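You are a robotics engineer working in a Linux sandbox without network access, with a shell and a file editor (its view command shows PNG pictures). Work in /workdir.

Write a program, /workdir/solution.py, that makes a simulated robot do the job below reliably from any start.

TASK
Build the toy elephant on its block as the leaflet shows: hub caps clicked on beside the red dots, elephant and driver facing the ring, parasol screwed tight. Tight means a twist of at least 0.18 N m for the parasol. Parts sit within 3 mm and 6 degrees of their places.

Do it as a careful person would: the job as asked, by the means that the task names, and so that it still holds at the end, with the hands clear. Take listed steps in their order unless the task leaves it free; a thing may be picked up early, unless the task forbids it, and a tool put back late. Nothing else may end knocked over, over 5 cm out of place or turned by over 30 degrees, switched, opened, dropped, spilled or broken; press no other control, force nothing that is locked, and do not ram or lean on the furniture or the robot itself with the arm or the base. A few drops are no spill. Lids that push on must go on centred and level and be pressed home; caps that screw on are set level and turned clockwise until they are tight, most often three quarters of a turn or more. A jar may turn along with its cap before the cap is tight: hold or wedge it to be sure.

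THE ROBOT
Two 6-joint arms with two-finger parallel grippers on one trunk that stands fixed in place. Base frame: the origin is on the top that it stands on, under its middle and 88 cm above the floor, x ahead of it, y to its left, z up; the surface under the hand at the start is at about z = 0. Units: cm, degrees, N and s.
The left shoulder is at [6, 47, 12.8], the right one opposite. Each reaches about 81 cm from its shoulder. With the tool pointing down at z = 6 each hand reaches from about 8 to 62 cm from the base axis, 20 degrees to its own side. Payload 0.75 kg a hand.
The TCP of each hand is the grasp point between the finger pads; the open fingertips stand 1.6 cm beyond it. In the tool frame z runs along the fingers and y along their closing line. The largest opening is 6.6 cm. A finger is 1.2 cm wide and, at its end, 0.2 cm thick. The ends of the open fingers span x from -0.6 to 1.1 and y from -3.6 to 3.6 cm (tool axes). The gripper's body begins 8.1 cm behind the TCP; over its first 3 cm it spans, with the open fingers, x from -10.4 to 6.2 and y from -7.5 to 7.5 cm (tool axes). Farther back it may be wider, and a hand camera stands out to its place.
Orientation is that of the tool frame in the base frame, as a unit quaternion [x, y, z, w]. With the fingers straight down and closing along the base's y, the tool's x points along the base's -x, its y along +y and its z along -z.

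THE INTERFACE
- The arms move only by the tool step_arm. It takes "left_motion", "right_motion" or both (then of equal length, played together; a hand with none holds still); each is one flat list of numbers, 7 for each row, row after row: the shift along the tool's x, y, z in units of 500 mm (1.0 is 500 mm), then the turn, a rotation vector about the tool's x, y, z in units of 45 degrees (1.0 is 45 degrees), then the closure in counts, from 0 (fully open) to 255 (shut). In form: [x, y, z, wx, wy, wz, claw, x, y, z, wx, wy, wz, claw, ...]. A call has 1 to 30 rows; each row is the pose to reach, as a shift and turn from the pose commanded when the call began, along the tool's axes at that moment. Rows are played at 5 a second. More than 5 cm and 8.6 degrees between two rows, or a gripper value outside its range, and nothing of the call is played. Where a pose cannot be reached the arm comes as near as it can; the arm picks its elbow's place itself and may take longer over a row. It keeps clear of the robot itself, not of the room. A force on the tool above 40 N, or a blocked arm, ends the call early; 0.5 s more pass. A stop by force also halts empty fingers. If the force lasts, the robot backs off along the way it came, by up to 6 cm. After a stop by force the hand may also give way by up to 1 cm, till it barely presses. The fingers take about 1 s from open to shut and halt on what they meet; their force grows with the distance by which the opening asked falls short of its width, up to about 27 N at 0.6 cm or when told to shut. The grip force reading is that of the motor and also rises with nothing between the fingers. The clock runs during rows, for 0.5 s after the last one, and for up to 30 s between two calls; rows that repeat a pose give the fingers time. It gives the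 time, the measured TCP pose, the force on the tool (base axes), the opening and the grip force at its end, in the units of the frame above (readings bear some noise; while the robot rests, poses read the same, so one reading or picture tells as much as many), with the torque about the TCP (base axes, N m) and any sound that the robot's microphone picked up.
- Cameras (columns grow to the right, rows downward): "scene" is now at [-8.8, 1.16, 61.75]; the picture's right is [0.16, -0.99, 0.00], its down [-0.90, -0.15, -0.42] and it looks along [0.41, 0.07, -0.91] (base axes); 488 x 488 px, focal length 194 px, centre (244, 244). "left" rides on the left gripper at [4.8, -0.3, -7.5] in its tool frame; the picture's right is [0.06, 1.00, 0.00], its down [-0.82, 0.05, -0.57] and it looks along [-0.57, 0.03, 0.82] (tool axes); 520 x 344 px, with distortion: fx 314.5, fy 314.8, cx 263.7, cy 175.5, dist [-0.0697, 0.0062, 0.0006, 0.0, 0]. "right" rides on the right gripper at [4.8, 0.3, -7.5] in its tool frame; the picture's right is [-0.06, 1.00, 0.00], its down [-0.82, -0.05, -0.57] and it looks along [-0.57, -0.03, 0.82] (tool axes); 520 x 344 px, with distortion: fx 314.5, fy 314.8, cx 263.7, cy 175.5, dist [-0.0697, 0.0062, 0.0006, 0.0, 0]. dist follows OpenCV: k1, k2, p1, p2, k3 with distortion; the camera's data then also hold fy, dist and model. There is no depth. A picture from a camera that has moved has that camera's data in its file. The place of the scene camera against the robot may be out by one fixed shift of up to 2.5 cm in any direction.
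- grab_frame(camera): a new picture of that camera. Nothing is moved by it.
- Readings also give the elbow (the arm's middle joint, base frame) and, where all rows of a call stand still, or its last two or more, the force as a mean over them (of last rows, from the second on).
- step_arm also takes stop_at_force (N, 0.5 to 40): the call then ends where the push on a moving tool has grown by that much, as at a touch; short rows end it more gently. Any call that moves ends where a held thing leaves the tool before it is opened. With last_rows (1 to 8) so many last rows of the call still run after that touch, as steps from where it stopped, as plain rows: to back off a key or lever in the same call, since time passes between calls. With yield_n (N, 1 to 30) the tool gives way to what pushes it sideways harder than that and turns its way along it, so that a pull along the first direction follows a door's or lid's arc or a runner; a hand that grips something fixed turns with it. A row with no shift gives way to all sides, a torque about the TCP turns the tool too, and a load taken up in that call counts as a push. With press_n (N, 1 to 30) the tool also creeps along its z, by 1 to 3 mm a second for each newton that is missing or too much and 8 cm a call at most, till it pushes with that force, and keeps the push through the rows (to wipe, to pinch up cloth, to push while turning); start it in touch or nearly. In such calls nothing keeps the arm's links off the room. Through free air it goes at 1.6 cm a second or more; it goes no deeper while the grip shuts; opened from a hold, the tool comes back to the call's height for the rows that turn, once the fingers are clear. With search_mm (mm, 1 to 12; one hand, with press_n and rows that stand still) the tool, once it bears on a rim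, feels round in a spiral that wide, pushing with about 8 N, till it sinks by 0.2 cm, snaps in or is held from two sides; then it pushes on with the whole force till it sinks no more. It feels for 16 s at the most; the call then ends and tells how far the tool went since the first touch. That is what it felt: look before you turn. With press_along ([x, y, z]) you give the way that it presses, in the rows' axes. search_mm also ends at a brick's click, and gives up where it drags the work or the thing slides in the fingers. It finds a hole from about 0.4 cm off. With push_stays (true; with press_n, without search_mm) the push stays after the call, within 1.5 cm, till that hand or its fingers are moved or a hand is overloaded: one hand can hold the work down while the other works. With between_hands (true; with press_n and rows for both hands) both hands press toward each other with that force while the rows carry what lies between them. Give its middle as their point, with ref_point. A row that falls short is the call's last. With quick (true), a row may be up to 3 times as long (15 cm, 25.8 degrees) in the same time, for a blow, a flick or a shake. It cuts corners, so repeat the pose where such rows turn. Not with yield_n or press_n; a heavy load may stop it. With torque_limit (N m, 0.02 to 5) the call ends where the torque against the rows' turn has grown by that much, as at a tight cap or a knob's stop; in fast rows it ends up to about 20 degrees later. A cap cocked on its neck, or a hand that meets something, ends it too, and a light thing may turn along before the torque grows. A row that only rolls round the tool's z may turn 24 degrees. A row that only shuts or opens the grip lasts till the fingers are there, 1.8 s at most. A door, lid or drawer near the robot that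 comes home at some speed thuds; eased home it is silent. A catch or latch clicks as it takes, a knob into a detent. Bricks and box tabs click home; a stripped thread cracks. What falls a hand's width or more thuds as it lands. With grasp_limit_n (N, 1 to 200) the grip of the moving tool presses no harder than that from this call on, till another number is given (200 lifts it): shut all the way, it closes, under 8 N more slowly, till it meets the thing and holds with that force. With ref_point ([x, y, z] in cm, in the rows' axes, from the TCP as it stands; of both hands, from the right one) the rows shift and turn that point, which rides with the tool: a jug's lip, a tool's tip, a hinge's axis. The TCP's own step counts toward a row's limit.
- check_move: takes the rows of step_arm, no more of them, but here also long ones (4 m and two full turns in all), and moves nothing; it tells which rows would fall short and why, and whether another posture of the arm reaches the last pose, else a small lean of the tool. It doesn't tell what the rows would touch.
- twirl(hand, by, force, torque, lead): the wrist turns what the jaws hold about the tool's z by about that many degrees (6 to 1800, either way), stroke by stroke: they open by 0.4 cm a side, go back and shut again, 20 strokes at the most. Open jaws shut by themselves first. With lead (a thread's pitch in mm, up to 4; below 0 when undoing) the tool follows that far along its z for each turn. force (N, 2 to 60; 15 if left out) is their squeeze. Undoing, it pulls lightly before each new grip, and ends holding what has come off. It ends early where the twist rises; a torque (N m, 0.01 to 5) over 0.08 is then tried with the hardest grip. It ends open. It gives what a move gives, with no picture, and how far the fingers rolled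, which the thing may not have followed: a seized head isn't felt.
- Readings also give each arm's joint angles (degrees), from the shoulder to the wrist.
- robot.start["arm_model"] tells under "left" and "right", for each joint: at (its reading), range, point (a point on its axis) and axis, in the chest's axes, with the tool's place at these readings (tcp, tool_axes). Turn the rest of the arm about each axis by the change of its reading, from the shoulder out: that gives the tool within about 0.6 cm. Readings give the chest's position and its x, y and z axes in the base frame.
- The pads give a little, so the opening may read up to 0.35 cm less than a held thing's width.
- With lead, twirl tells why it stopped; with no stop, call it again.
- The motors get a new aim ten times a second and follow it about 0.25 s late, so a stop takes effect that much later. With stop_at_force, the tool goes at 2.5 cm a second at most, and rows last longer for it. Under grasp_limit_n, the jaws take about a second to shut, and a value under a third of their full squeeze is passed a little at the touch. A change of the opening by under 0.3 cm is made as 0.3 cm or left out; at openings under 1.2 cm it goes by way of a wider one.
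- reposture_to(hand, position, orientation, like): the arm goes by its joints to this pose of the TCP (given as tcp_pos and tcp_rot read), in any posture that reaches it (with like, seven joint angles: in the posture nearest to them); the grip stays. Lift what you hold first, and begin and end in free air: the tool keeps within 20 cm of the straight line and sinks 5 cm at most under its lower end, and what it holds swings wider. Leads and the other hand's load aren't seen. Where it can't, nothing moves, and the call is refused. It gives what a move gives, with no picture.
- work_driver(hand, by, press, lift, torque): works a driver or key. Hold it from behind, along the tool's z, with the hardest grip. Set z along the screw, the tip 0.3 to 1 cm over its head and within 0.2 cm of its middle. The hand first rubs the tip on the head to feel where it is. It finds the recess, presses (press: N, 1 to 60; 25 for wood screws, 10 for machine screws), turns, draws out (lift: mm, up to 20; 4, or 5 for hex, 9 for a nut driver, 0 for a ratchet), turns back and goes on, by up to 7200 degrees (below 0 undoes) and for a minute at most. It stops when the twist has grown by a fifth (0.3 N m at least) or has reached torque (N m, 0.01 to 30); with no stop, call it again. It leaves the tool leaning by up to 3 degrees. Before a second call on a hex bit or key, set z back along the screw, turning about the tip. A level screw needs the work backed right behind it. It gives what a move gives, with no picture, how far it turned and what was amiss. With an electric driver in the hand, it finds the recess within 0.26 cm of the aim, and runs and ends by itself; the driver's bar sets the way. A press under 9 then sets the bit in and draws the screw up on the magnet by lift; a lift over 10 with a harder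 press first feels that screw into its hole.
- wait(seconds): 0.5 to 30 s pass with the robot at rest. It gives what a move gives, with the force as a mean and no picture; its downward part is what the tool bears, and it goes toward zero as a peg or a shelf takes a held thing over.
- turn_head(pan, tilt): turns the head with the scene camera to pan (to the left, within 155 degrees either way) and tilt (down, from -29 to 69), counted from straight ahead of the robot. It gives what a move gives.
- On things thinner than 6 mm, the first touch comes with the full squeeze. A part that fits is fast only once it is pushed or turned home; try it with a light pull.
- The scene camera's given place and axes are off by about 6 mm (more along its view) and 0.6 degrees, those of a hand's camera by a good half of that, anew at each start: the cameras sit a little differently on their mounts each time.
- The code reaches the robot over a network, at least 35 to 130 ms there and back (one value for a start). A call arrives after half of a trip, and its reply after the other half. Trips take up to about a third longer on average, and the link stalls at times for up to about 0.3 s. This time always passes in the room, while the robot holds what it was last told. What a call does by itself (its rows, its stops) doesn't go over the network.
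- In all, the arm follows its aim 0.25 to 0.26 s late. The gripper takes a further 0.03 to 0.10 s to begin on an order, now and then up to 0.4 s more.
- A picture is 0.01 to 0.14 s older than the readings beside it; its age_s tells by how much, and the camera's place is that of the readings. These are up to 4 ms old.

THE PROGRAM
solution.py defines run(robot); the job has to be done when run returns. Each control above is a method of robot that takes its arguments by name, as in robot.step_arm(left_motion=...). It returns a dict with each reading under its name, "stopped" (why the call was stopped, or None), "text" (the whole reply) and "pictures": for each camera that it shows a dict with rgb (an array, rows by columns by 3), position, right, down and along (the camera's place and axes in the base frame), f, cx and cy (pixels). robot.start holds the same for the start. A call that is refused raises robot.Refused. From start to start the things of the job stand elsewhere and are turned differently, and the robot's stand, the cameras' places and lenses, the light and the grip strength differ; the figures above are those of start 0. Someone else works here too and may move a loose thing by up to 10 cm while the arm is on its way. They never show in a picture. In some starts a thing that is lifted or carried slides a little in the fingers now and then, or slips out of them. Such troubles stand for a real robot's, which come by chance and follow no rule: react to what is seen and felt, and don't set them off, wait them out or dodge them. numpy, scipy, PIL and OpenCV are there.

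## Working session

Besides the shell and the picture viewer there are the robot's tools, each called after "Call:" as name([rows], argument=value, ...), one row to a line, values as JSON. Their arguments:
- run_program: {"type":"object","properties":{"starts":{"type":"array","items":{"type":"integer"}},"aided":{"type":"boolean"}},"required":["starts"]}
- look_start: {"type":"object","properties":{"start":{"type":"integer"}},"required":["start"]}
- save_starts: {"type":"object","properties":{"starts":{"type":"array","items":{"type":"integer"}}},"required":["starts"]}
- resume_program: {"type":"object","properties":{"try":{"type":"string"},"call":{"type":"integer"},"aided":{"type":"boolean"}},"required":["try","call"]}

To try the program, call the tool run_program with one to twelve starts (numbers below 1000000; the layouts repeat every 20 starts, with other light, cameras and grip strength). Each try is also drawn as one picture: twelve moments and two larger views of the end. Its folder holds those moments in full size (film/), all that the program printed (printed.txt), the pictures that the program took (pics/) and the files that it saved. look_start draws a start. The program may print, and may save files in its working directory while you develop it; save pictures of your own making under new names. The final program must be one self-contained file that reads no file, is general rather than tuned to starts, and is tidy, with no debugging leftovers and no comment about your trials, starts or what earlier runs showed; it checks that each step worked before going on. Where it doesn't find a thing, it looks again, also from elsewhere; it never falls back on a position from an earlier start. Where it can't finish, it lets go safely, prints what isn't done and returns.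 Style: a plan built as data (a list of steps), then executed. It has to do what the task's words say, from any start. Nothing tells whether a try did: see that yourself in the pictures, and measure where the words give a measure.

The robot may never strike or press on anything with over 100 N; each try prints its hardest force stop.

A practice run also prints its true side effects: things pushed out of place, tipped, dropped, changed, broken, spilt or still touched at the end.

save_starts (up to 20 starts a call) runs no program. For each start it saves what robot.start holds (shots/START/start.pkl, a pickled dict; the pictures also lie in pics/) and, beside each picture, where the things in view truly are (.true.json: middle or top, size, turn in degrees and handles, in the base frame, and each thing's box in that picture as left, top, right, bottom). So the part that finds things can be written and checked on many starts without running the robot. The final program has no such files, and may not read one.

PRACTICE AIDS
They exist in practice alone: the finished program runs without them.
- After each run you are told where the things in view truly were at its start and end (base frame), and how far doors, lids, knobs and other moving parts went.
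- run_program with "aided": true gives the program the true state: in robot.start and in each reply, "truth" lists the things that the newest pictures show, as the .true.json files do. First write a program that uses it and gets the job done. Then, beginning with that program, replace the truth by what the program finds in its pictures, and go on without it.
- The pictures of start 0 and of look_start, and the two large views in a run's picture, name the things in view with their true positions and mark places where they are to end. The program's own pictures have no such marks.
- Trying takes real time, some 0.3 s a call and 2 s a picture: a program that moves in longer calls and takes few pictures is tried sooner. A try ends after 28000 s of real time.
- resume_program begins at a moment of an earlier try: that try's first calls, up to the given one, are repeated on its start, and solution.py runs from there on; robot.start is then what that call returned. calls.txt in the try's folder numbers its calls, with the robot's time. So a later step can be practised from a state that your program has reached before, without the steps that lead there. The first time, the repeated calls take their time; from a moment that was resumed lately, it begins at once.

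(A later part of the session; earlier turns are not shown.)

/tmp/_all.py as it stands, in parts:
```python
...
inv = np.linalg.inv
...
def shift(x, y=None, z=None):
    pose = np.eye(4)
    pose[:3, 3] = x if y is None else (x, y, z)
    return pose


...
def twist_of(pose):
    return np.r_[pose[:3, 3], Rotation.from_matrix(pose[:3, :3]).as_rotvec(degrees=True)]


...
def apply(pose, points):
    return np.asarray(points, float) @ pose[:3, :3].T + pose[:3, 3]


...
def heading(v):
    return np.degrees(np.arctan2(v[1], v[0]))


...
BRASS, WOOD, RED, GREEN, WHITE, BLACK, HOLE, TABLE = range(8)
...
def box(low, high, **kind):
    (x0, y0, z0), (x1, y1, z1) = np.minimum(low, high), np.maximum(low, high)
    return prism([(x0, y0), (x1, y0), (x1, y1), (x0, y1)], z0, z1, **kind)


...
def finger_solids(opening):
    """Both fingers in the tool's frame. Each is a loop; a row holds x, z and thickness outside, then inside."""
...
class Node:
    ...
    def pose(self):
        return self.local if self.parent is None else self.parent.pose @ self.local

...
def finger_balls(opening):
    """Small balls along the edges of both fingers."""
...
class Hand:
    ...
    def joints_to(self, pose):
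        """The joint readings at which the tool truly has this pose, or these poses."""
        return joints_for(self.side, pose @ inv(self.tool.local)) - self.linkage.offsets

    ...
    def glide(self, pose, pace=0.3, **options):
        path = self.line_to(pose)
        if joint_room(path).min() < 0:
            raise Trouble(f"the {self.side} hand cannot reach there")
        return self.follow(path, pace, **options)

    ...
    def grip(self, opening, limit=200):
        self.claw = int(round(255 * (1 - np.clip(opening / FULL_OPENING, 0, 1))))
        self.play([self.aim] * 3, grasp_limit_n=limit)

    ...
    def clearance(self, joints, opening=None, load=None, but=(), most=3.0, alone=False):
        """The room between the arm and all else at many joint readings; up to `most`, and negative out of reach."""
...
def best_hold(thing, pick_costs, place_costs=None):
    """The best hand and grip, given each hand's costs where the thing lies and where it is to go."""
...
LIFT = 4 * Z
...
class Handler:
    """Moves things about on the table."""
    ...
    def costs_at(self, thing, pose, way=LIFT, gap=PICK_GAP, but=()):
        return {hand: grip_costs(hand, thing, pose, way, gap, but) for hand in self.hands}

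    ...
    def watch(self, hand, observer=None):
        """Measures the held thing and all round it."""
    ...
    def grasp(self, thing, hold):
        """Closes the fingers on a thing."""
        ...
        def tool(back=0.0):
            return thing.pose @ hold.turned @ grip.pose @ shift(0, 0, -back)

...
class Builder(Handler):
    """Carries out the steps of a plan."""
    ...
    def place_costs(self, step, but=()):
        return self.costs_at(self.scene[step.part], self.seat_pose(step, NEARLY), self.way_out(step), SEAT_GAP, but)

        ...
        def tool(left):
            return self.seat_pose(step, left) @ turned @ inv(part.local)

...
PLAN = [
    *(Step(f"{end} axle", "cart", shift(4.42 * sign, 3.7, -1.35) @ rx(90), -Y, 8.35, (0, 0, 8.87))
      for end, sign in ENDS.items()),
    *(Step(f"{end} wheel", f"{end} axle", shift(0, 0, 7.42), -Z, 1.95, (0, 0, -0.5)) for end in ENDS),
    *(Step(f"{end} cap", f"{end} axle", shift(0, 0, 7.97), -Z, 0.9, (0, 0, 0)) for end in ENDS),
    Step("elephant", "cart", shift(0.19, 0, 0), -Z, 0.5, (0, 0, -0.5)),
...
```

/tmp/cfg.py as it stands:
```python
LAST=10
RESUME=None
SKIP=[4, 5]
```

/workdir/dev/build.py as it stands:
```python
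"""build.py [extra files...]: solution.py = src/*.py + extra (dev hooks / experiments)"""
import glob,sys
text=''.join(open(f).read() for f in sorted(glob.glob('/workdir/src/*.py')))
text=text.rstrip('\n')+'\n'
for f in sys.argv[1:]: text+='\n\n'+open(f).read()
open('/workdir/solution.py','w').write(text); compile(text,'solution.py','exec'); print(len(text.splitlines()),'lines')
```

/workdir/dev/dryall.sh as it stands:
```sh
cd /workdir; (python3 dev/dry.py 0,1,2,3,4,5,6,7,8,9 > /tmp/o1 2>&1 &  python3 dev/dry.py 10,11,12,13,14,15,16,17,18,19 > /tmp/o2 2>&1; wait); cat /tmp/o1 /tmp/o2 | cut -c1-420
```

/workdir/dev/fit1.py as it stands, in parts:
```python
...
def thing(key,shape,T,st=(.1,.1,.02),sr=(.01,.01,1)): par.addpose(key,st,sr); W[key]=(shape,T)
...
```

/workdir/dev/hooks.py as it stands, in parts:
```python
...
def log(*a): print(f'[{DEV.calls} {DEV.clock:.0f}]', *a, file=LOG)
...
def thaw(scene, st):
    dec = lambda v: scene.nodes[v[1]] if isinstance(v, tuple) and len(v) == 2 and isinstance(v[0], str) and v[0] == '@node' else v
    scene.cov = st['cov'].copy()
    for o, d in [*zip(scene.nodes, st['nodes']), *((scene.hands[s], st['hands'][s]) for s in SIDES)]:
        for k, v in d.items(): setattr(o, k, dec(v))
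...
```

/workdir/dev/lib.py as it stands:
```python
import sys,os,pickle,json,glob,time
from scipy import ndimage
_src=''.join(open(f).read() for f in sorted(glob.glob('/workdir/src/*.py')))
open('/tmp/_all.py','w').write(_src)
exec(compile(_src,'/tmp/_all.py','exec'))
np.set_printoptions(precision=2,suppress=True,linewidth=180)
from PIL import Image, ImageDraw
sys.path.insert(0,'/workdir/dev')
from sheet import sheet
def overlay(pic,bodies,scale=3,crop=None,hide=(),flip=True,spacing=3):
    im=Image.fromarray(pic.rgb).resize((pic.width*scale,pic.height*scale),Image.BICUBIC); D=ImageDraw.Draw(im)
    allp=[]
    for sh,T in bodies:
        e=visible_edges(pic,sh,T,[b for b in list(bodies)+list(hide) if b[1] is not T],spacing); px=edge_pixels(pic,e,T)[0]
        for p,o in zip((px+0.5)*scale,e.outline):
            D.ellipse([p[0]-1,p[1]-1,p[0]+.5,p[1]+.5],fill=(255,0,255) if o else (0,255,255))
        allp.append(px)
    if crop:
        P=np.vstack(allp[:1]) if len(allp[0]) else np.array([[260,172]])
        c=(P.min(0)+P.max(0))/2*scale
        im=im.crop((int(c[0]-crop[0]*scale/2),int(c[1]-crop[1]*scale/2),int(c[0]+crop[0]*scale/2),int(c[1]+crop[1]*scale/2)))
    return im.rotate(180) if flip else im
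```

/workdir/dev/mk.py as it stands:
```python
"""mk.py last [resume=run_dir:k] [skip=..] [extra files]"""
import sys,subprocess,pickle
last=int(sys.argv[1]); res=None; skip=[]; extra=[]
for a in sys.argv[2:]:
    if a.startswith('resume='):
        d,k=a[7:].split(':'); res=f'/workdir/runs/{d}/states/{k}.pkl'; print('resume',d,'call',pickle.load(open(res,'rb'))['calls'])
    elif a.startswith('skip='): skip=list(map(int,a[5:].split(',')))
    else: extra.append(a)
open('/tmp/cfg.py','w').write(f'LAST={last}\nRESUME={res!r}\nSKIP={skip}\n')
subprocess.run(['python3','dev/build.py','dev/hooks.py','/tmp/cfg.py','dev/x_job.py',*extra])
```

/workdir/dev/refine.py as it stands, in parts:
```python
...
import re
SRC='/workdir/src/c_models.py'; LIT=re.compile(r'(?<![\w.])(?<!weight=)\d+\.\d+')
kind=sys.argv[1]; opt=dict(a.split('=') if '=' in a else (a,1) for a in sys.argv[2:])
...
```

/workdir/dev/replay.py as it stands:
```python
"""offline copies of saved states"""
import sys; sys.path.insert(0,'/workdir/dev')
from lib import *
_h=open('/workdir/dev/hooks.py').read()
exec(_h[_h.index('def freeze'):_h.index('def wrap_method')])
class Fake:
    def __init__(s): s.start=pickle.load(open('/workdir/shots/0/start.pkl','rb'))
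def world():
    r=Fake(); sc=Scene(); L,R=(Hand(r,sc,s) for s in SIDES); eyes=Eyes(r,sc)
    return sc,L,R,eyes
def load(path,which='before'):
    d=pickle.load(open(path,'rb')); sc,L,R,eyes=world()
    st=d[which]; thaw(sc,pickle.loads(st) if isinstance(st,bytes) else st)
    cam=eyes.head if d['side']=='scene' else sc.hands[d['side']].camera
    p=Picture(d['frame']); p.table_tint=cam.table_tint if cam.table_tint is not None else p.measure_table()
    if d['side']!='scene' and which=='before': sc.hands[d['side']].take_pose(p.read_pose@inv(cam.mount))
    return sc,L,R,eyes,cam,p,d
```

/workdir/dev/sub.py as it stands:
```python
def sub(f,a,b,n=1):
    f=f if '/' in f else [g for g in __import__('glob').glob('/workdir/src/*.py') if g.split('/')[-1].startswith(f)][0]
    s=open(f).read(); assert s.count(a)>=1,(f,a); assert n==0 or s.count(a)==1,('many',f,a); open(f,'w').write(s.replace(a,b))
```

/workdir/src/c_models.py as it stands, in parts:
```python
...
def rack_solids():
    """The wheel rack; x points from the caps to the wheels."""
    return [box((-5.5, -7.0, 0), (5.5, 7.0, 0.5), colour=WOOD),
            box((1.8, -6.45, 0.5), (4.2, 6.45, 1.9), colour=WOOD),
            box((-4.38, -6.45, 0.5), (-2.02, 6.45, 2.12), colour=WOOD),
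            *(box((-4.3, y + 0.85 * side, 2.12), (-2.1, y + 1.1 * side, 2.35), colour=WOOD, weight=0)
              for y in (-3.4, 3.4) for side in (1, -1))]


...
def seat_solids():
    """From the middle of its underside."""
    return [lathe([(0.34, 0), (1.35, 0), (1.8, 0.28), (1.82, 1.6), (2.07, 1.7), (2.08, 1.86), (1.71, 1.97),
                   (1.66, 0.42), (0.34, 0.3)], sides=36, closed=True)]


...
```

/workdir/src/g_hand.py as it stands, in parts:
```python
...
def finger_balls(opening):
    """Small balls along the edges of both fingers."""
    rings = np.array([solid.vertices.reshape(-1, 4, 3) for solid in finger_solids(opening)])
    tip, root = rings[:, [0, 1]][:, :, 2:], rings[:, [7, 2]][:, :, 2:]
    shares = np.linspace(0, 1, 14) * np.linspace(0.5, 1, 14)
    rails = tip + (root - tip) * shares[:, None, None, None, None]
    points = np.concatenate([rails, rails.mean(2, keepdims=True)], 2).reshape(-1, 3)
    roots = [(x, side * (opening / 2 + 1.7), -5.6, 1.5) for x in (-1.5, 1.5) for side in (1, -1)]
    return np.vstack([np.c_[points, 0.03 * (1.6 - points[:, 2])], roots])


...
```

View /tmp/a.png

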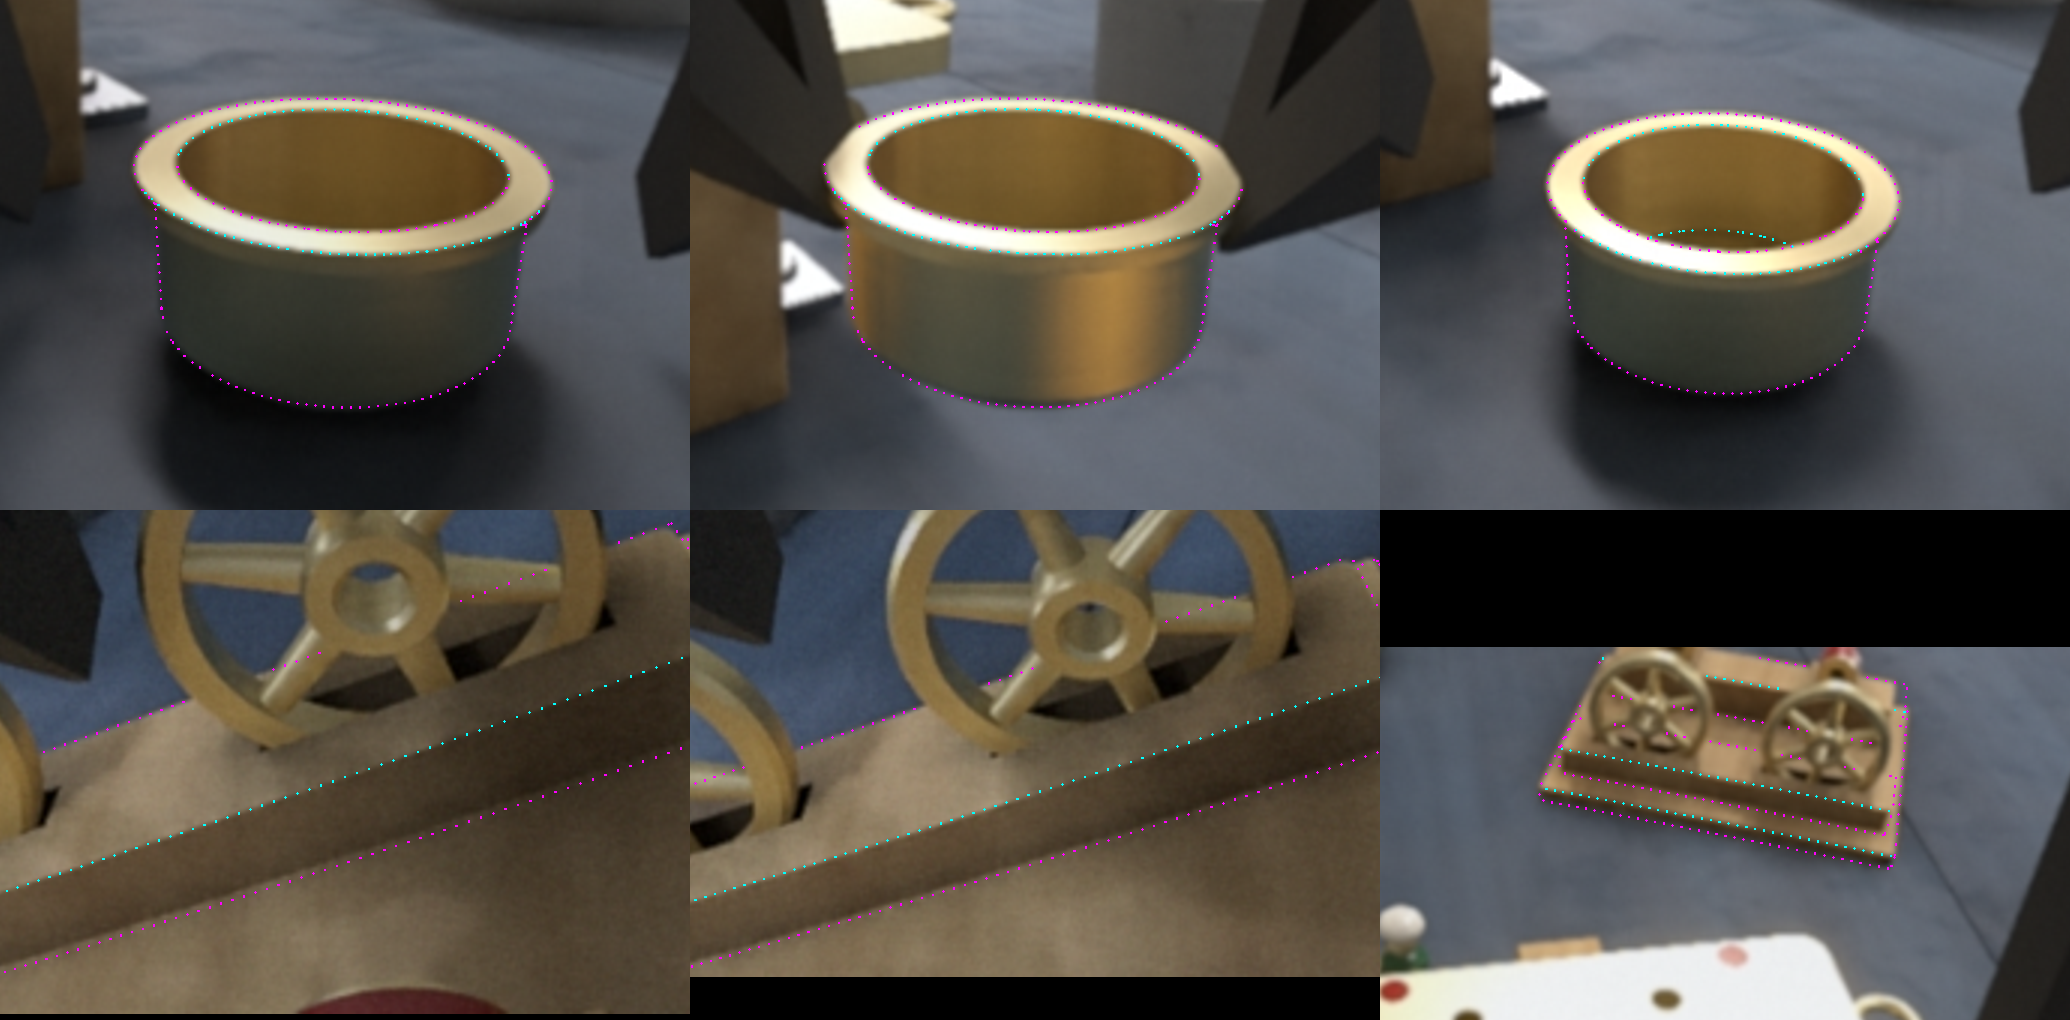

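```bash
cd /workdir && python3 - <<'E'
exec(open('/workdir/dev/sub.py').read())
sub('c_models','''[(0.34, 0), (1.35, 0), (1.8, 0.28), (1.82, 1.6), (2.07, 1.7), (2.08, 1.86), (1.71, 1.97),
                   (1.66, 0.42), (0.34, 0.3)]''','''[(0.34, 0), (1.3, 0), (1.85, 0.32), (1.88, 1.7), (2.07, 1.77), (2.09, 1.97), (1.69, 1.97),
                   (1.68, 0.35), (0.34, 0.35)]''')
sub('c_models','''    return [box((-5.5, -7.0, 0), (5.5, 7.0, 0.5), colour=WOOD),
            box((1.8, -6.45, 0.5), (4.2, 6.45, 1.9), colour=WOOD),
            box((-4.38, -6.45, 0.5), (-2.02, 6.45, 2.12), colour=WOOD),''','''    return [box((-5.5, -7.0, 0), (5.5, 7.0, 0.55), colour=WOOD),
            box((1.82, -6.5, 0.55), (4.25, 6.5, 1.6), colour=WOOD),
            box((-4.42, -6.5, 0.55), (-2.08, 6.5, 2.12), colour=WOOD),''')
E
cat > /tmp/t.py <<'E'
exec(open('/workdir/dev/replay.py').read())
for c in (117,119,122):
    sc,L,R,eyes,cam,p,d=load(f'/workdir/runs/014_start3/looks/{c}.pkl','after')
    rk=sc['rack']; w=sc['front wheel']
    print(c,'rack',rk.pose[:3,3],heading(rk.pose[:3,0]),'wheel in rack',w.local[:3,3],w.local[:3,2],'tool in rack',(inv(rk.pose)@R.tool.pose)[:3,3],(inv(rk.pose)@R.tool.pose)[:3,:3].T)
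    T=inv(rk.pose)@R.tool.pose
    for s in (1,-1): print('  tips',apply(T,[(-.15,3.3*s,1.6),(.85,3.3*s,1.6)]).ravel(), 'closed',apply(T,[(-.15,2.4*s,1.6),(.85,2.4*s,1.6)]).ravel())
E
python3 /tmp/t.py
```

```text
117 rack [ 16.89 -13.77  -0.01] 109.11075760786193 wheel in rack [ 3.14 -3.28  3.06] [1.   0.01 0.01] tool in rack [ 0.27 -4.71  6.95] [[-0.87  0.17 -0.46]
 [-0.01  0.94  0.35]
 [ 0.49  0.3  -0.82]]
  tips [ 1.17 -1.16  6.86  0.3  -0.99  6.39] closed [ 1.18 -2.    6.55  0.31 -1.84  6.08]
  tips [ 1.21 -7.35  4.58  0.34 -7.19  4.11] closed [ 1.21 -6.51  4.89  0.34 -6.34  4.42]
119 rack [ 16.94 -13.78  -0.02] 109.12411768573546 wheel in rack [ 3.15 -3.27  3.1 ] [1.   0.   0.01] tool in rack [ 1.55 -4.21  5.56] [[-0.87  0.16 -0.47]
 [-0.01  0.94  0.34]
 [ 0.5   0.3  -0.81]]
  tips [ 2.44 -0.64  5.46  1.57 -0.48  4.99] closed [ 2.45 -1.49  5.16  1.58 -1.33  4.68]
  tips [ 2.53 -6.85  3.21  1.66 -6.69  2.73] closed [ 2.52 -6.    3.51  1.65 -5.84  3.04]
122 rack [ 16.96 -13.82  -0.02] 109.1769776950181 wheel in rack [ 3.16 -3.26  3.11] [1.   0.   0.01] tool in rack [ 2.59 -3.94  3.96] [[-0.86  0.16 -0.48]
 [-0.01  0.94  0.34]
 [ 0.5   0.3  -0.81]]
  tips [ 3.49 -0.38  3.85  2.62 -0.22  3.37] closed [ 3.5  -1.23  3.54  2.63 -1.07  3.07]
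  tips [ 3.55 -6.59  1.61  2.69 -6.43  1.14] closed [ 3.55 -5.74  1.92  2.68 -5.58  1.44]
```

```bash
cd /workdir && cat > /tmp/t.py <<'E'
exec(open('/workdir/dev/replay.py').read())
sc,L,R,eyes=world(); thaw(sc,pickle.load(open('/workdir/runs/014_start3/states/2.pkl','rb'))['scene'])
b=Builder.__new__(Builder); b.scene,b.hands,b.eyes=sc,[L,R],eyes; b.steps={st.part:st for st in PLAN}
w=sc['front wheel']; rk=sc['rack']
h=best_hold(w,b.costs_at(w,w.pose),b.place_costs(PLAN[2])); T=w.pose@h.turned@h.grip.pose
print(h.cost,h.hand.side,T[:3,2],rk.found); Tr=inv(rk.pose)@T; print(Tr, w.local)
print(apply(Tr,[(-.15,-2.8,1.6),(.85,-2.8,1.6),(.85,2.8,1.6)]))
print(R.clearance(R.joints_to(T),5.56,but=[w],most=1,alone=True))
print(finger_balls(5.6)[:24])
E
python3 /tmp/t.py
```

```text
0.15310373509979244 right [-0.45  0.37 -0.81] True
[[-0.87 -0.02  0.5   2.39]
 [ 0.16  0.94  0.3  -3.61]
 [-0.47  0.34 -0.81  3.82]
 [ 0.    0.    0.    1.  ]] [[ 0.01 -0.02  1.    2.99]
 [-0.    1.    0.02 -3.28]
 [-1.   -0.    0.01  2.95]
 [ 0.    0.    0.    1.  ]]
[[ 3.37 -5.78  1.64]
 [ 2.5  -5.62  1.16]
 [ 2.41 -0.36  3.08]]
[1.]
[[-0.15  2.95  1.6   0.  ]
 [-0.15  2.79  1.6   0.  ]
 [ 0.85  2.96  1.59  0.  ]
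 [ 0.85  2.79  1.59  0.  ]
 [ 0.35  2.95  1.6   0.  ]
 [ 0.35  2.79  1.6   0.  ]
 [ 0.2  -3.52 -0.17  0.05]
 [ 0.2  -2.97 -0.17  0.05]
 [ 0.22 -3.52 -0.17  0.05]
 [ 0.22 -2.97 -0.17  0.05]
 [ 0.21 -3.52 -0.17  0.05]
 [ 0.21 -2.97 -0.17  0.05]
 [-0.23  3.05  1.37  0.01]
 [-0.23  2.81  1.37  0.01]
 [ 0.89  3.06  1.36  0.01]
 [ 0.89  2.81  1.36  0.01]
 [ 0.33  3.05  1.37  0.01]
 [ 0.33  2.81  1.37  0.01]
 [ 0.15 -3.58 -0.32  0.06]
 [ 0.15 -2.99 -0.32  0.06]
 [ 0.25 -3.59 -0.34  0.06]
 [ 0.25 -2.99 -0.34  0.06]
 [ 0.2  -3.59 -0.33  0.06]
 [ 0.2  -2.99 -0.33  0.06]]
```

```bash
cd /workdir && python3 - <<'E'
exec(open('/workdir/dev/sub.py').read())
sub('g_','''    rings = np.array([solid.vertices.reshape(-1, 4, 3) for solid in finger_solids(opening)])
    tip, root = rings[:, [0, 1]][:, :, 2:], rings[:, [7, 2]][:, :, 2:]
    shares = np.linspace(0, 1, 14) * np.linspace(0.5, 1, 14)
    rails = tip + (root - tip) * shares[:, None, None, None, None]
    points = np.concatenate([rails, rails.mean(2, keepdims=True)], 2).reshape(-1, 3)
    roots = [(x, side * (opening / 2 + 1.7), -5.6, 1.5) for x in (-1.5, 1.5) for side in (1, -1)]
    return np.vstack([np.c_[points, 0.03 * (1.6 - points[:, 2])], roots])
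''','''    rings = finger_solids(opening)[0].vertices.reshape(-1, 4, 3)
    tip, root = rings[[0, 1], 2:], rings[[7, 2], 2:]
    shares = np.linspace(0, 1, 16) * np.linspace(0.4, 1, 16)
    rails = tip + (root - tip) * shares[:, None, None, None]
    points = np.concatenate([rails, rails.mean(1, keepdims=True)], 1).reshape(-1, 3)
    balls = np.vstack([np.c_[points, 0.03 * (1.6 - points[:, 2])],
                       *((x, opening / 2 + 1.7, -5.6, 1.5) for x in (-1.5, 1.5))])
    return np.vstack([balls, balls * (1, -1, 1, 1)])
''')
E
time bash dev/dryall.sh
```

```text
0 20s seat:l1/-40 faxle:l7/-100 eleph:l3/-60 raxle:l1/-110 fwhee:r4/80 drive:r2/10 <r tight 0.06 2.54 glide/settle> rwhee:r6/90 fcap:r6/80 FAIL rear cap: no hand finds a way to move the rear cap 113 70
2 14s faxle:l1/-110 raxle:l1/-130 fwhee:r1/70 rwhee:r1/70 fcap:r4/80 rcap:r4/80 eleph:l1/-20 saddl:r3/-20 seat:l2/40 drive:r2/-0 paras:r0/-20 179 135
3 15s rest:l0/-0 faxle:l3/-100 eleph:l0/10 raxle:l1/-110 fwhee:r1/70 rwhee:r1/70 fcap:r4/80 rcap:r4/80 eleph:l1/10 saddl:l3/-10 seat:l1/-40 drive:r3/-10 paras:r2/-50 197 145
4 15s faxle:l2/-100 eleph:l1/-30 raxle:l1/-130 fwhee:r1/70 rwhee:r1/70 fcap:r4/80 rcap:r4/80 eleph:r1/-20 saddl:r6/-20 seat:l0/-20 drive:r2/-0 paras:r2/-50 191 141
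5 14s saddl:l2/-50 faxle:l2/-110 raxle:l1/-110 fwhee:r1/70 rwhee:r1/70 fcap:r4/80 rcap:r4/80 eleph:l1/-20 saddl:r4/-30 seat:l0/-20 drive:r2/-0 paras:r3/-70 187 141
6 19s rest:l0/-0 faxle:l5/-110 raxle:l2/-90 fwhee:r2/70 rwhee:r4/80 fcap:r5/80 rcap:r9/70 <r tight 0.10 2.45 glide/pick> eleph:l0/-0 saddl:l3/-10 seat:l1/-30 drive:r2/10 paras:r2/-50 182 139
8 15s faxle:l4/-100 eleph:l1/10 raxle:l2/-100 fwhee:r1/70 rwhee:r1/60 fcap:r4/80 rcap:r4/70 <r tight 0.10 2.45 glide/pick> eleph:l1/10 saddl:l5/-20 seat:l0/-10 drive:r3/-10 paras:r4/-100 189 141
9 15s faxle:l5/-110 eleph:l0/-0 raxle:l2/-100 fwhee:r2/70 rwhee:r1/90 fcap:r5/80 rcap:r6/80 eleph:r2/50 saddl:l0/-10 saddl:r4/-40 seat:l1/-30 drive:r2/-0 paras:r3/-90 203 147
10 42s faxle:l2/-100 eleph:l1/-10 raxle:l1/-120 fwhee:r1/70 paras:r3/-70 rwhee:r1/70 fcap:r4/80 rcap:r4/80 eleph:r1/-20 saddl:l4/-20 seat:l0/-20 drive:r6/0 drive:r2/-10 paras:l2/30 219 153
11 15s faxle:l6/-100 eleph:l0/-0 raxle:l2/-90 fwhee:r2/70 rwhee:r2/60 fcap:r4/80 rcap:r5/80 eleph:l0/-0 saddl:l6/-10 seat:l0/-10 drive:r2/10 paras:r2/30 187 141
12 19s rest:l0/-0 faxle:l2/-110 raxle:l3/-100 fwhee:r1/70 drive:r2/-10 rwhee:r1/70 fcap:r4/80 rcap:r5/80 eleph:l4/-30 saddl:l6/-30 seat:l1/-30 drive:r3/-0 paras:r0/-10 200 145
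14 15s faxle:l2/-110 eleph:r3/-60 raxle:l1/-130 fwhee:r1/70 rwhee:r1/70 fcap:r4/80 rcap:r4/80 eleph:l1/-20 saddl:l3/-30 seat:l0/-20 drive:r2/-0 paras:r3/-70 188 141
15 15s rest:l0/-0 faxle:l2/-110 eleph:l1/-20 raxle:l1/-130 fwhee:r1/70 rwhee:r1/70 fcap:r4/80 rcap:r4/80 eleph:r1/-20 saddl:l4/30 seat:l0/-20 drive:r2/-0 paras:r2/-50 199 145
16 19s faxle:l2/-100 eleph:l1/-20 raxle:l1/-120 fwhee:r1/70 rwhee:r3/80 fcap:r4/80 rcap:r5/90 rcap:r3/80 eleph:l1/-20 saddl:l4/-20 seat:l0/-20 drive:r2/-0 paras:r3/-70 204 147
17 11s faxle:l5/-110 raxle:l2/-100 rack:r1/-0 fwhee:r3/80 rwhee:r3/90 fcap:r6/80 FAIL rear cap: no hand finds a way to move the rear cap 84 56
19 12s faxle:l6/-100 <l tight 0.06 3.00 glide/settle> <l tight 0.09 1.32 glide/settle> eleph:l0/-0 raxle:l3/-100 fwhee:r1/70 rwhee:r5/60 fcap:r4/80 FAIL rear cap: no hand finds a way to move the rear cap 87 58
real	2m29.263s
user	4m35.486s
sys	0m2.508s
```

```bash
cd /workdir && python3 dev/mk.py 5 resume=014_start3:2; tail -3 runs/014_start3/calls.txt | cut -c1-150; sed -n '113,116p' runs/014_start3/calls.txt | cut -c1-120
```

```text
1981 lines
resume 014_start3 call 114
123 239.4 s step_arm
124 241.4 s step_arm
125 247.4 s step_arm
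113 217.8 s step_arm
114 217.9 s grab_frame
115 224.7 s step_arm
116 230.4 s step_arm
```

Call:
resume_program(try="014_start3", call=114)

```text
start 3: the program ran to its end; ended at 242 s after 11 calls; force stops 0; side effects: none; picture: runs/015_start3/film.png
truly, at the start (base frame, cm): wheeled axle middle [23.4, 18.5, 3.0], turned 90.0 degrees; spoked wheel middle [12.5, -11.9, 3.0], turned 20.0 degrees; wheeled axle middle [30.2, 18.5, 3.0], turned 90.0 degrees; spoked wheel middle [18.9, -9.6, 3.0], turned 20.0 degrees; brass elephant middle [40.2, 15.6, 5.0], turned 2.0 degrees; red saddle middle [30.5, 34.1, 1.7], turned 0.0 degrees; round seat middle [3.5, 15.1, 1.0], turned -113.0 degrees; elephant driver middle [35.7, -12.4, 2.0], turned 102.0 degrees; parasol middle [24.8, -30.8, 2.4], turned 17.0 degrees; toy cart middle [31.7, 3.0, 4.7], turned -90.0 degrees; axle rest middle [26.8, 18.7, 1.6], turned -90.0 degrees; wheel rack middle [16.8, -13.6, 1.2], turned -70.0 degrees; toy elephant leaflet middle [55.5, 8.9, 13.3], turned -90.0 degrees; parasol block middle [41.6, -22.0, 1.0], turned -90.0 degrees
truly, at the end (base frame, cm): wheeled axle middle [28.2, 2.7, 4.3], turned -3.0 degrees; spoked wheel middle [12.5, -11.9, 3.0], turned 20.0 degrees; wheeled axle middle [37.0, 2.5, 4.3], turned -179.0 degrees; spoked wheel middle [18.9, -9.6, 3.0], turned 20.0 degrees; brass elephant middle [14.8, 3.0, 5.0], turned -60.0 degrees; red saddle middle [30.5, 34.1, 1.7], turned 0.0 degrees; round seat middle [3.5, 15.1, 1.0], turned -113.0 degrees; elephant driver middle [35.7, -12.4, 2.0], turned 102.0 degrees; parasol middle [24.8, -30.8, 2.4], turned 17.0 degrees; wheel rack middle [16.8, -13.6, 1.2], turned -70.0 degrees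; toy cart middle [31.7, 3.0, 4.7], turned -90.0 degrees; parasol block middle [41.6, -22.0, 1.0], turned -90.0 degrees; axle rest middle [28.3, 20.3, 1.6], turned -90.0 degrees; toy elephant leaflet middle [55.5, 8.9, 13.3], turned -90.0 degrees
rn self.pick(part, hold)
           ~~~~~~~~~^^^^^^^^^^^^
  File "solution.py", line 1658, in pick
    self.watch(hand)
    ~~~~~~~~~~^^^^^^
  File "solution.py", line 1622, in watch
    raise Trouble(f"the {thing.name} has left the fingers")
<run_path>.Trouble: the front wheel has left the fingers
```

```bash
cd /workdir && grep -v "^ " runs/015_start3/log.txt | cut -c1-200 | head -24; python3 dev/show.py 015_start3 $(ls runs/015_start3/looks | sed 's/.pkl//' | sort -n | tail -2 | paste -sd,) - 2
```

```text
[114 0] STATE 2
[114 0] PICK front wheel right cost 2.5 lean 70 z [-0.12  0.33 -0.94]
[115 225] move left rows/pace 1.0 err [-0.56 -0.05  0.63] at [27.98 46.78 30.89] F [-0.3  1.9  3.3] op 6.59
[116 230] move right rows/pace 1.0 err [-0.05 -0.14 -0.23] at [ 19.8 -11.6   7.5] F [-1.8 -1.6 -3.9] op 6.61
[117 230] look right rack:0.67/412 cart:0.00/6? elephant:0.61/503 rest:0.61/105 front_axle:0.00/3? block:0.58/54 front_wheel:0.58/286 rear_wheel:0.56/181 seat:0.00/9? cpu 0.2
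[118 233] move right rows/pace 0.3 err [-0.06 -0.02 -0.09] at [ 19.4  -10.92   5.94] F [-4.2 -7.6 -3.8] op 6.61
[119 233] look right rack:0.67/384 cart:0.79/14? elephant:0.62/489 rest:0.61/105 front_axle:0.00/8? block:0.80/19? front_wheel:0.55/338 rear_wheel:0.58/173 seat:0.37/26! cpu 0.1
[120 234] grip right 6.60 -> 6.61 0.0
[121 237] move right rows/pace 0.2 err [-0.05  0.02  0.04] at [ 19.18 -10.14   4.02] F [-0.2 -1.2 -0.6] op 6.61
[122 237] look right rack:0.70/317 cart:0.66/43 elephant:0.60/405 front_wheel:0.59/416 front_axle:0.66/16? rest:0.63/101 rear_wheel:0.55/87 saddle:0.00/0? seat:0.58/80 cpu 0.1
[123 239] grip right 0.00 -> 4.7 22.1
[124 241] REPLY step_arm stopped in row 8 (right hand): the held thing left the tool; the commanded pose is now the measured one {'stopped in row 8 (right hand)': 'the held thing left the tool; the co
[125 242] move right rows/pace 0.25 err [-0.06 -0.09 -0.62] at [ 19.12 -10.18   7.44] F [-0.8 -2.  -2.2] op 0.00
[125 242] TROUBLE the front wheel has left the fingers
[125 242] Traceback (most recent call last):
<run_path>.Trouble: the front wheel has left the fingers
```

View /tmp/a.png

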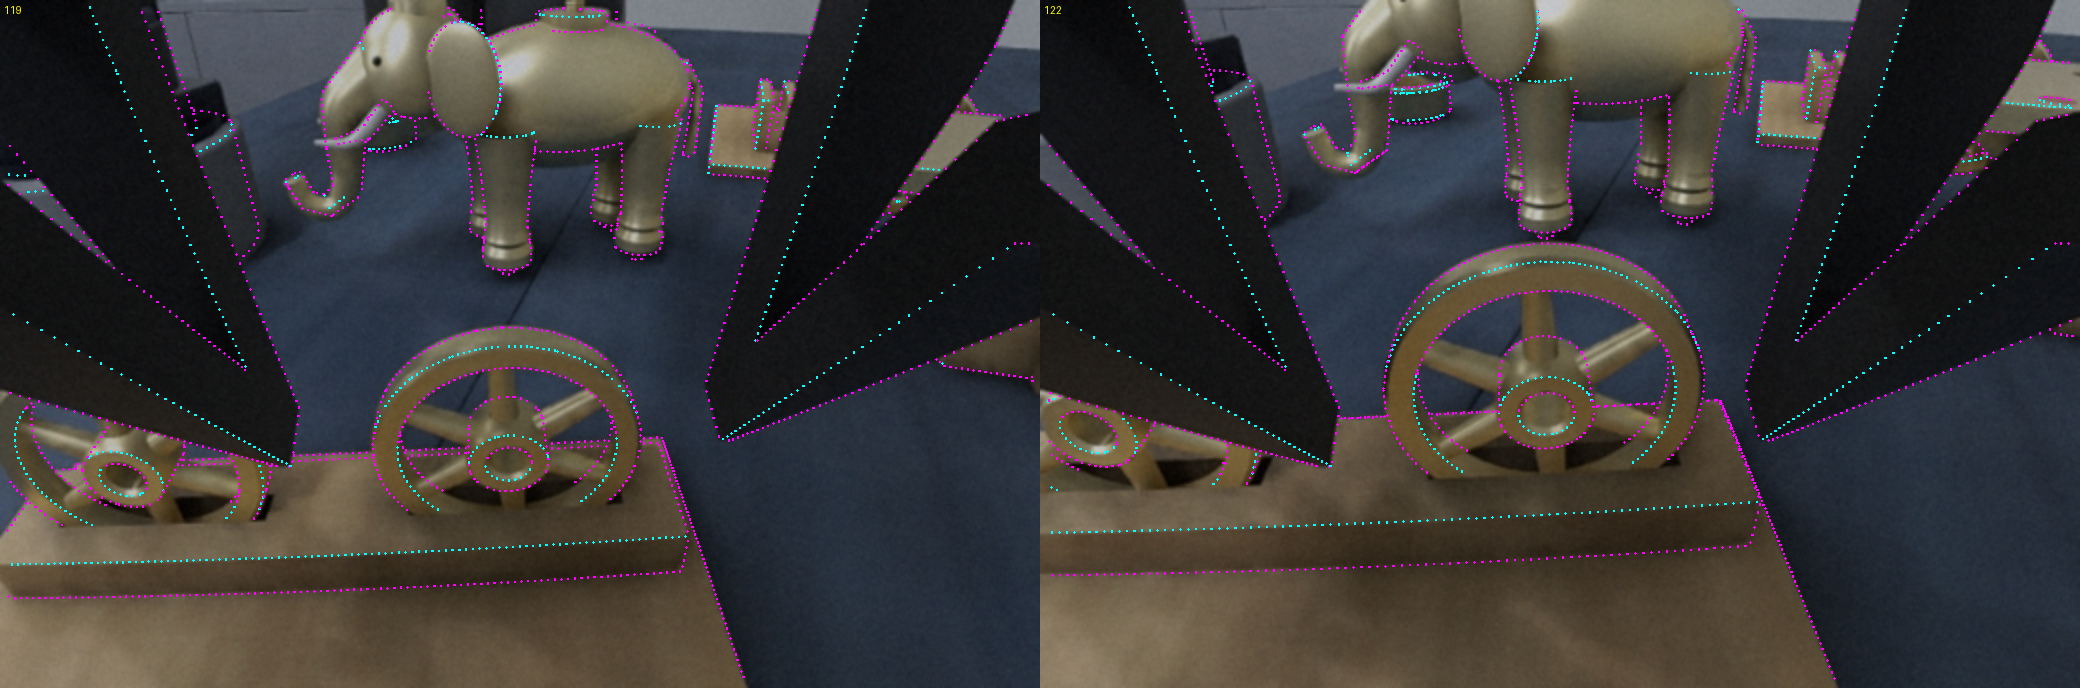

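```bash
cd /workdir && ls runs/015_start3/film runs/015_start3/pics | head -40; grep -A3 "^\[124" runs/015_start3/log.txt | cut -c1-700 | head -3
```

```text
runs/015_start3/film:
00_0s.png
01_23s.png
02_34s.png
03_54s.png
04_74s.png
05_89s.png
06_110s.png
07_131s.png
08_157s.png
09_188s.png
10_212s.png
11_242s.png

runs/015_start3/pics:
141_left.json
141_left.png
145_right.json
145_right.png
147_right.json
147_right.png
151_right.json
151_right.png
[124 241] REPLY step_arm stopped in row 8 (right hand): the held thing left the tool; the commanded pose is now the measured one {'stopped in row 8 (right hand)': 'the held thing left the tool; the commanded pose is now the measured one'}
[125 242] move right rows/pace 0.25 err [-0.06 -0.09 -0.62] at [ 19.12 -10.18   7.44] F [-0.8 -2.  -2.2] op 0.00
[125 242] TROUBLE the front wheel has left the fingers
```

```bash
cd /workdir && cat > /tmp/x1.py <<'E'
def _pick(self, thing, hold):
    hand = self.grasp(thing, hold)
    self.watch(hand)
    for _ in range(4):
        hand.glide(shift(LIFT / 4) @ hand.tool.pose, 0.25)
        self.watch(hand); log('held', twist_of(thing.local))
    return hand
Handler.pick = _pick
E
python3 dev/mk.py 5 resume=014_start3:2 /tmp/x1.py
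```

```text
1991 lines
resume 014_start3 call 114
```

Call:
resume_program(try="014_start3", call=114)

```text
start 3: the program ran to its end; ended at 368 s after 101 calls; force stops 0; side effects: none; picture: runs/016_start3/film.png
truly, at the start (base frame, cm): wheeled axle middle [23.4, 18.5, 3.0], turned 90.0 degrees; spoked wheel middle [12.5, -11.9, 3.0], turned 20.0 degrees; wheeled axle middle [30.2, 18.5, 3.0], turned 90.0 degrees; spoked wheel middle [18.9, -9.6, 3.0], turned 20.0 degrees; brass elephant middle [40.2, 15.6, 5.0], turned 2.0 degrees; red saddle middle [30.5, 34.1, 1.7], turned 0.0 degrees; round seat middle [3.5, 15.1, 1.0], turned -113.0 degrees; elephant driver middle [35.7, -12.4, 2.0], turned 102.0 degrees; parasol middle [24.8, -30.8, 2.4], turned 17.0 degrees; toy cart middle [31.7, 3.0, 4.7], turned -90.0 degrees; axle rest middle [26.8, 18.7, 1.6], turned -90.0 degrees; wheel rack middle [16.8, -13.6, 1.2], turned -70.0 degrees; toy elephant leaflet middle [55.5, 8.9, 13.3], turned -90.0 degrees; parasol block middle [41.6, -22.0, 1.0], turned -90.0 degrees
truly, at the end (base frame, cm): wheeled axle middle [28.2, 3.4, 4.3], turned -1.0 degrees; spoked wheel middle [36.9, -0.9, 2.4], turned -180.0 degrees; wheeled axle middle [37.0, 4.4, 4.3], turned -178.0 degrees; spoked wheel middle [28.2, -0.6, 4.2], turned -1.0 degrees; brass elephant middle [14.8, 3.0, 5.0], turned -60.0 degrees; red saddle middle [30.5, 34.1, 1.7], turned 0.0 degrees; round seat middle [3.5, 15.1, 1.0], turned -113.0 degrees; elephant driver middle [35.7, -12.4, 2.0], turned 102.0 degrees; red hub cap middle [28.9, -4.5, 0.8], turned 17.0 degrees; parasol middle [24.8, -30.8, 2.4], turned 17.0 degrees; toy cart middle [31.8, 3.0, 4.7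], turned -91.0 degrees; wheel rack middle [16.9, -13.6, 1.2], turned -69.0 degrees; axle rest middle [28.3, 20.3, 1.6], turned -90.0 degrees; parasol block middle [41.6, -22.0, 1.0], turned -90.0 degrees; toy elephant leaflet middle [55.5, 8.9, 13.3], turned -90.0 degrees
front wheel [0.21 0.19 2.71] call 147
rear wheel [0.17 1.8  0.78] call 182
front cap [0.27 0.11 0.47] call 215
```

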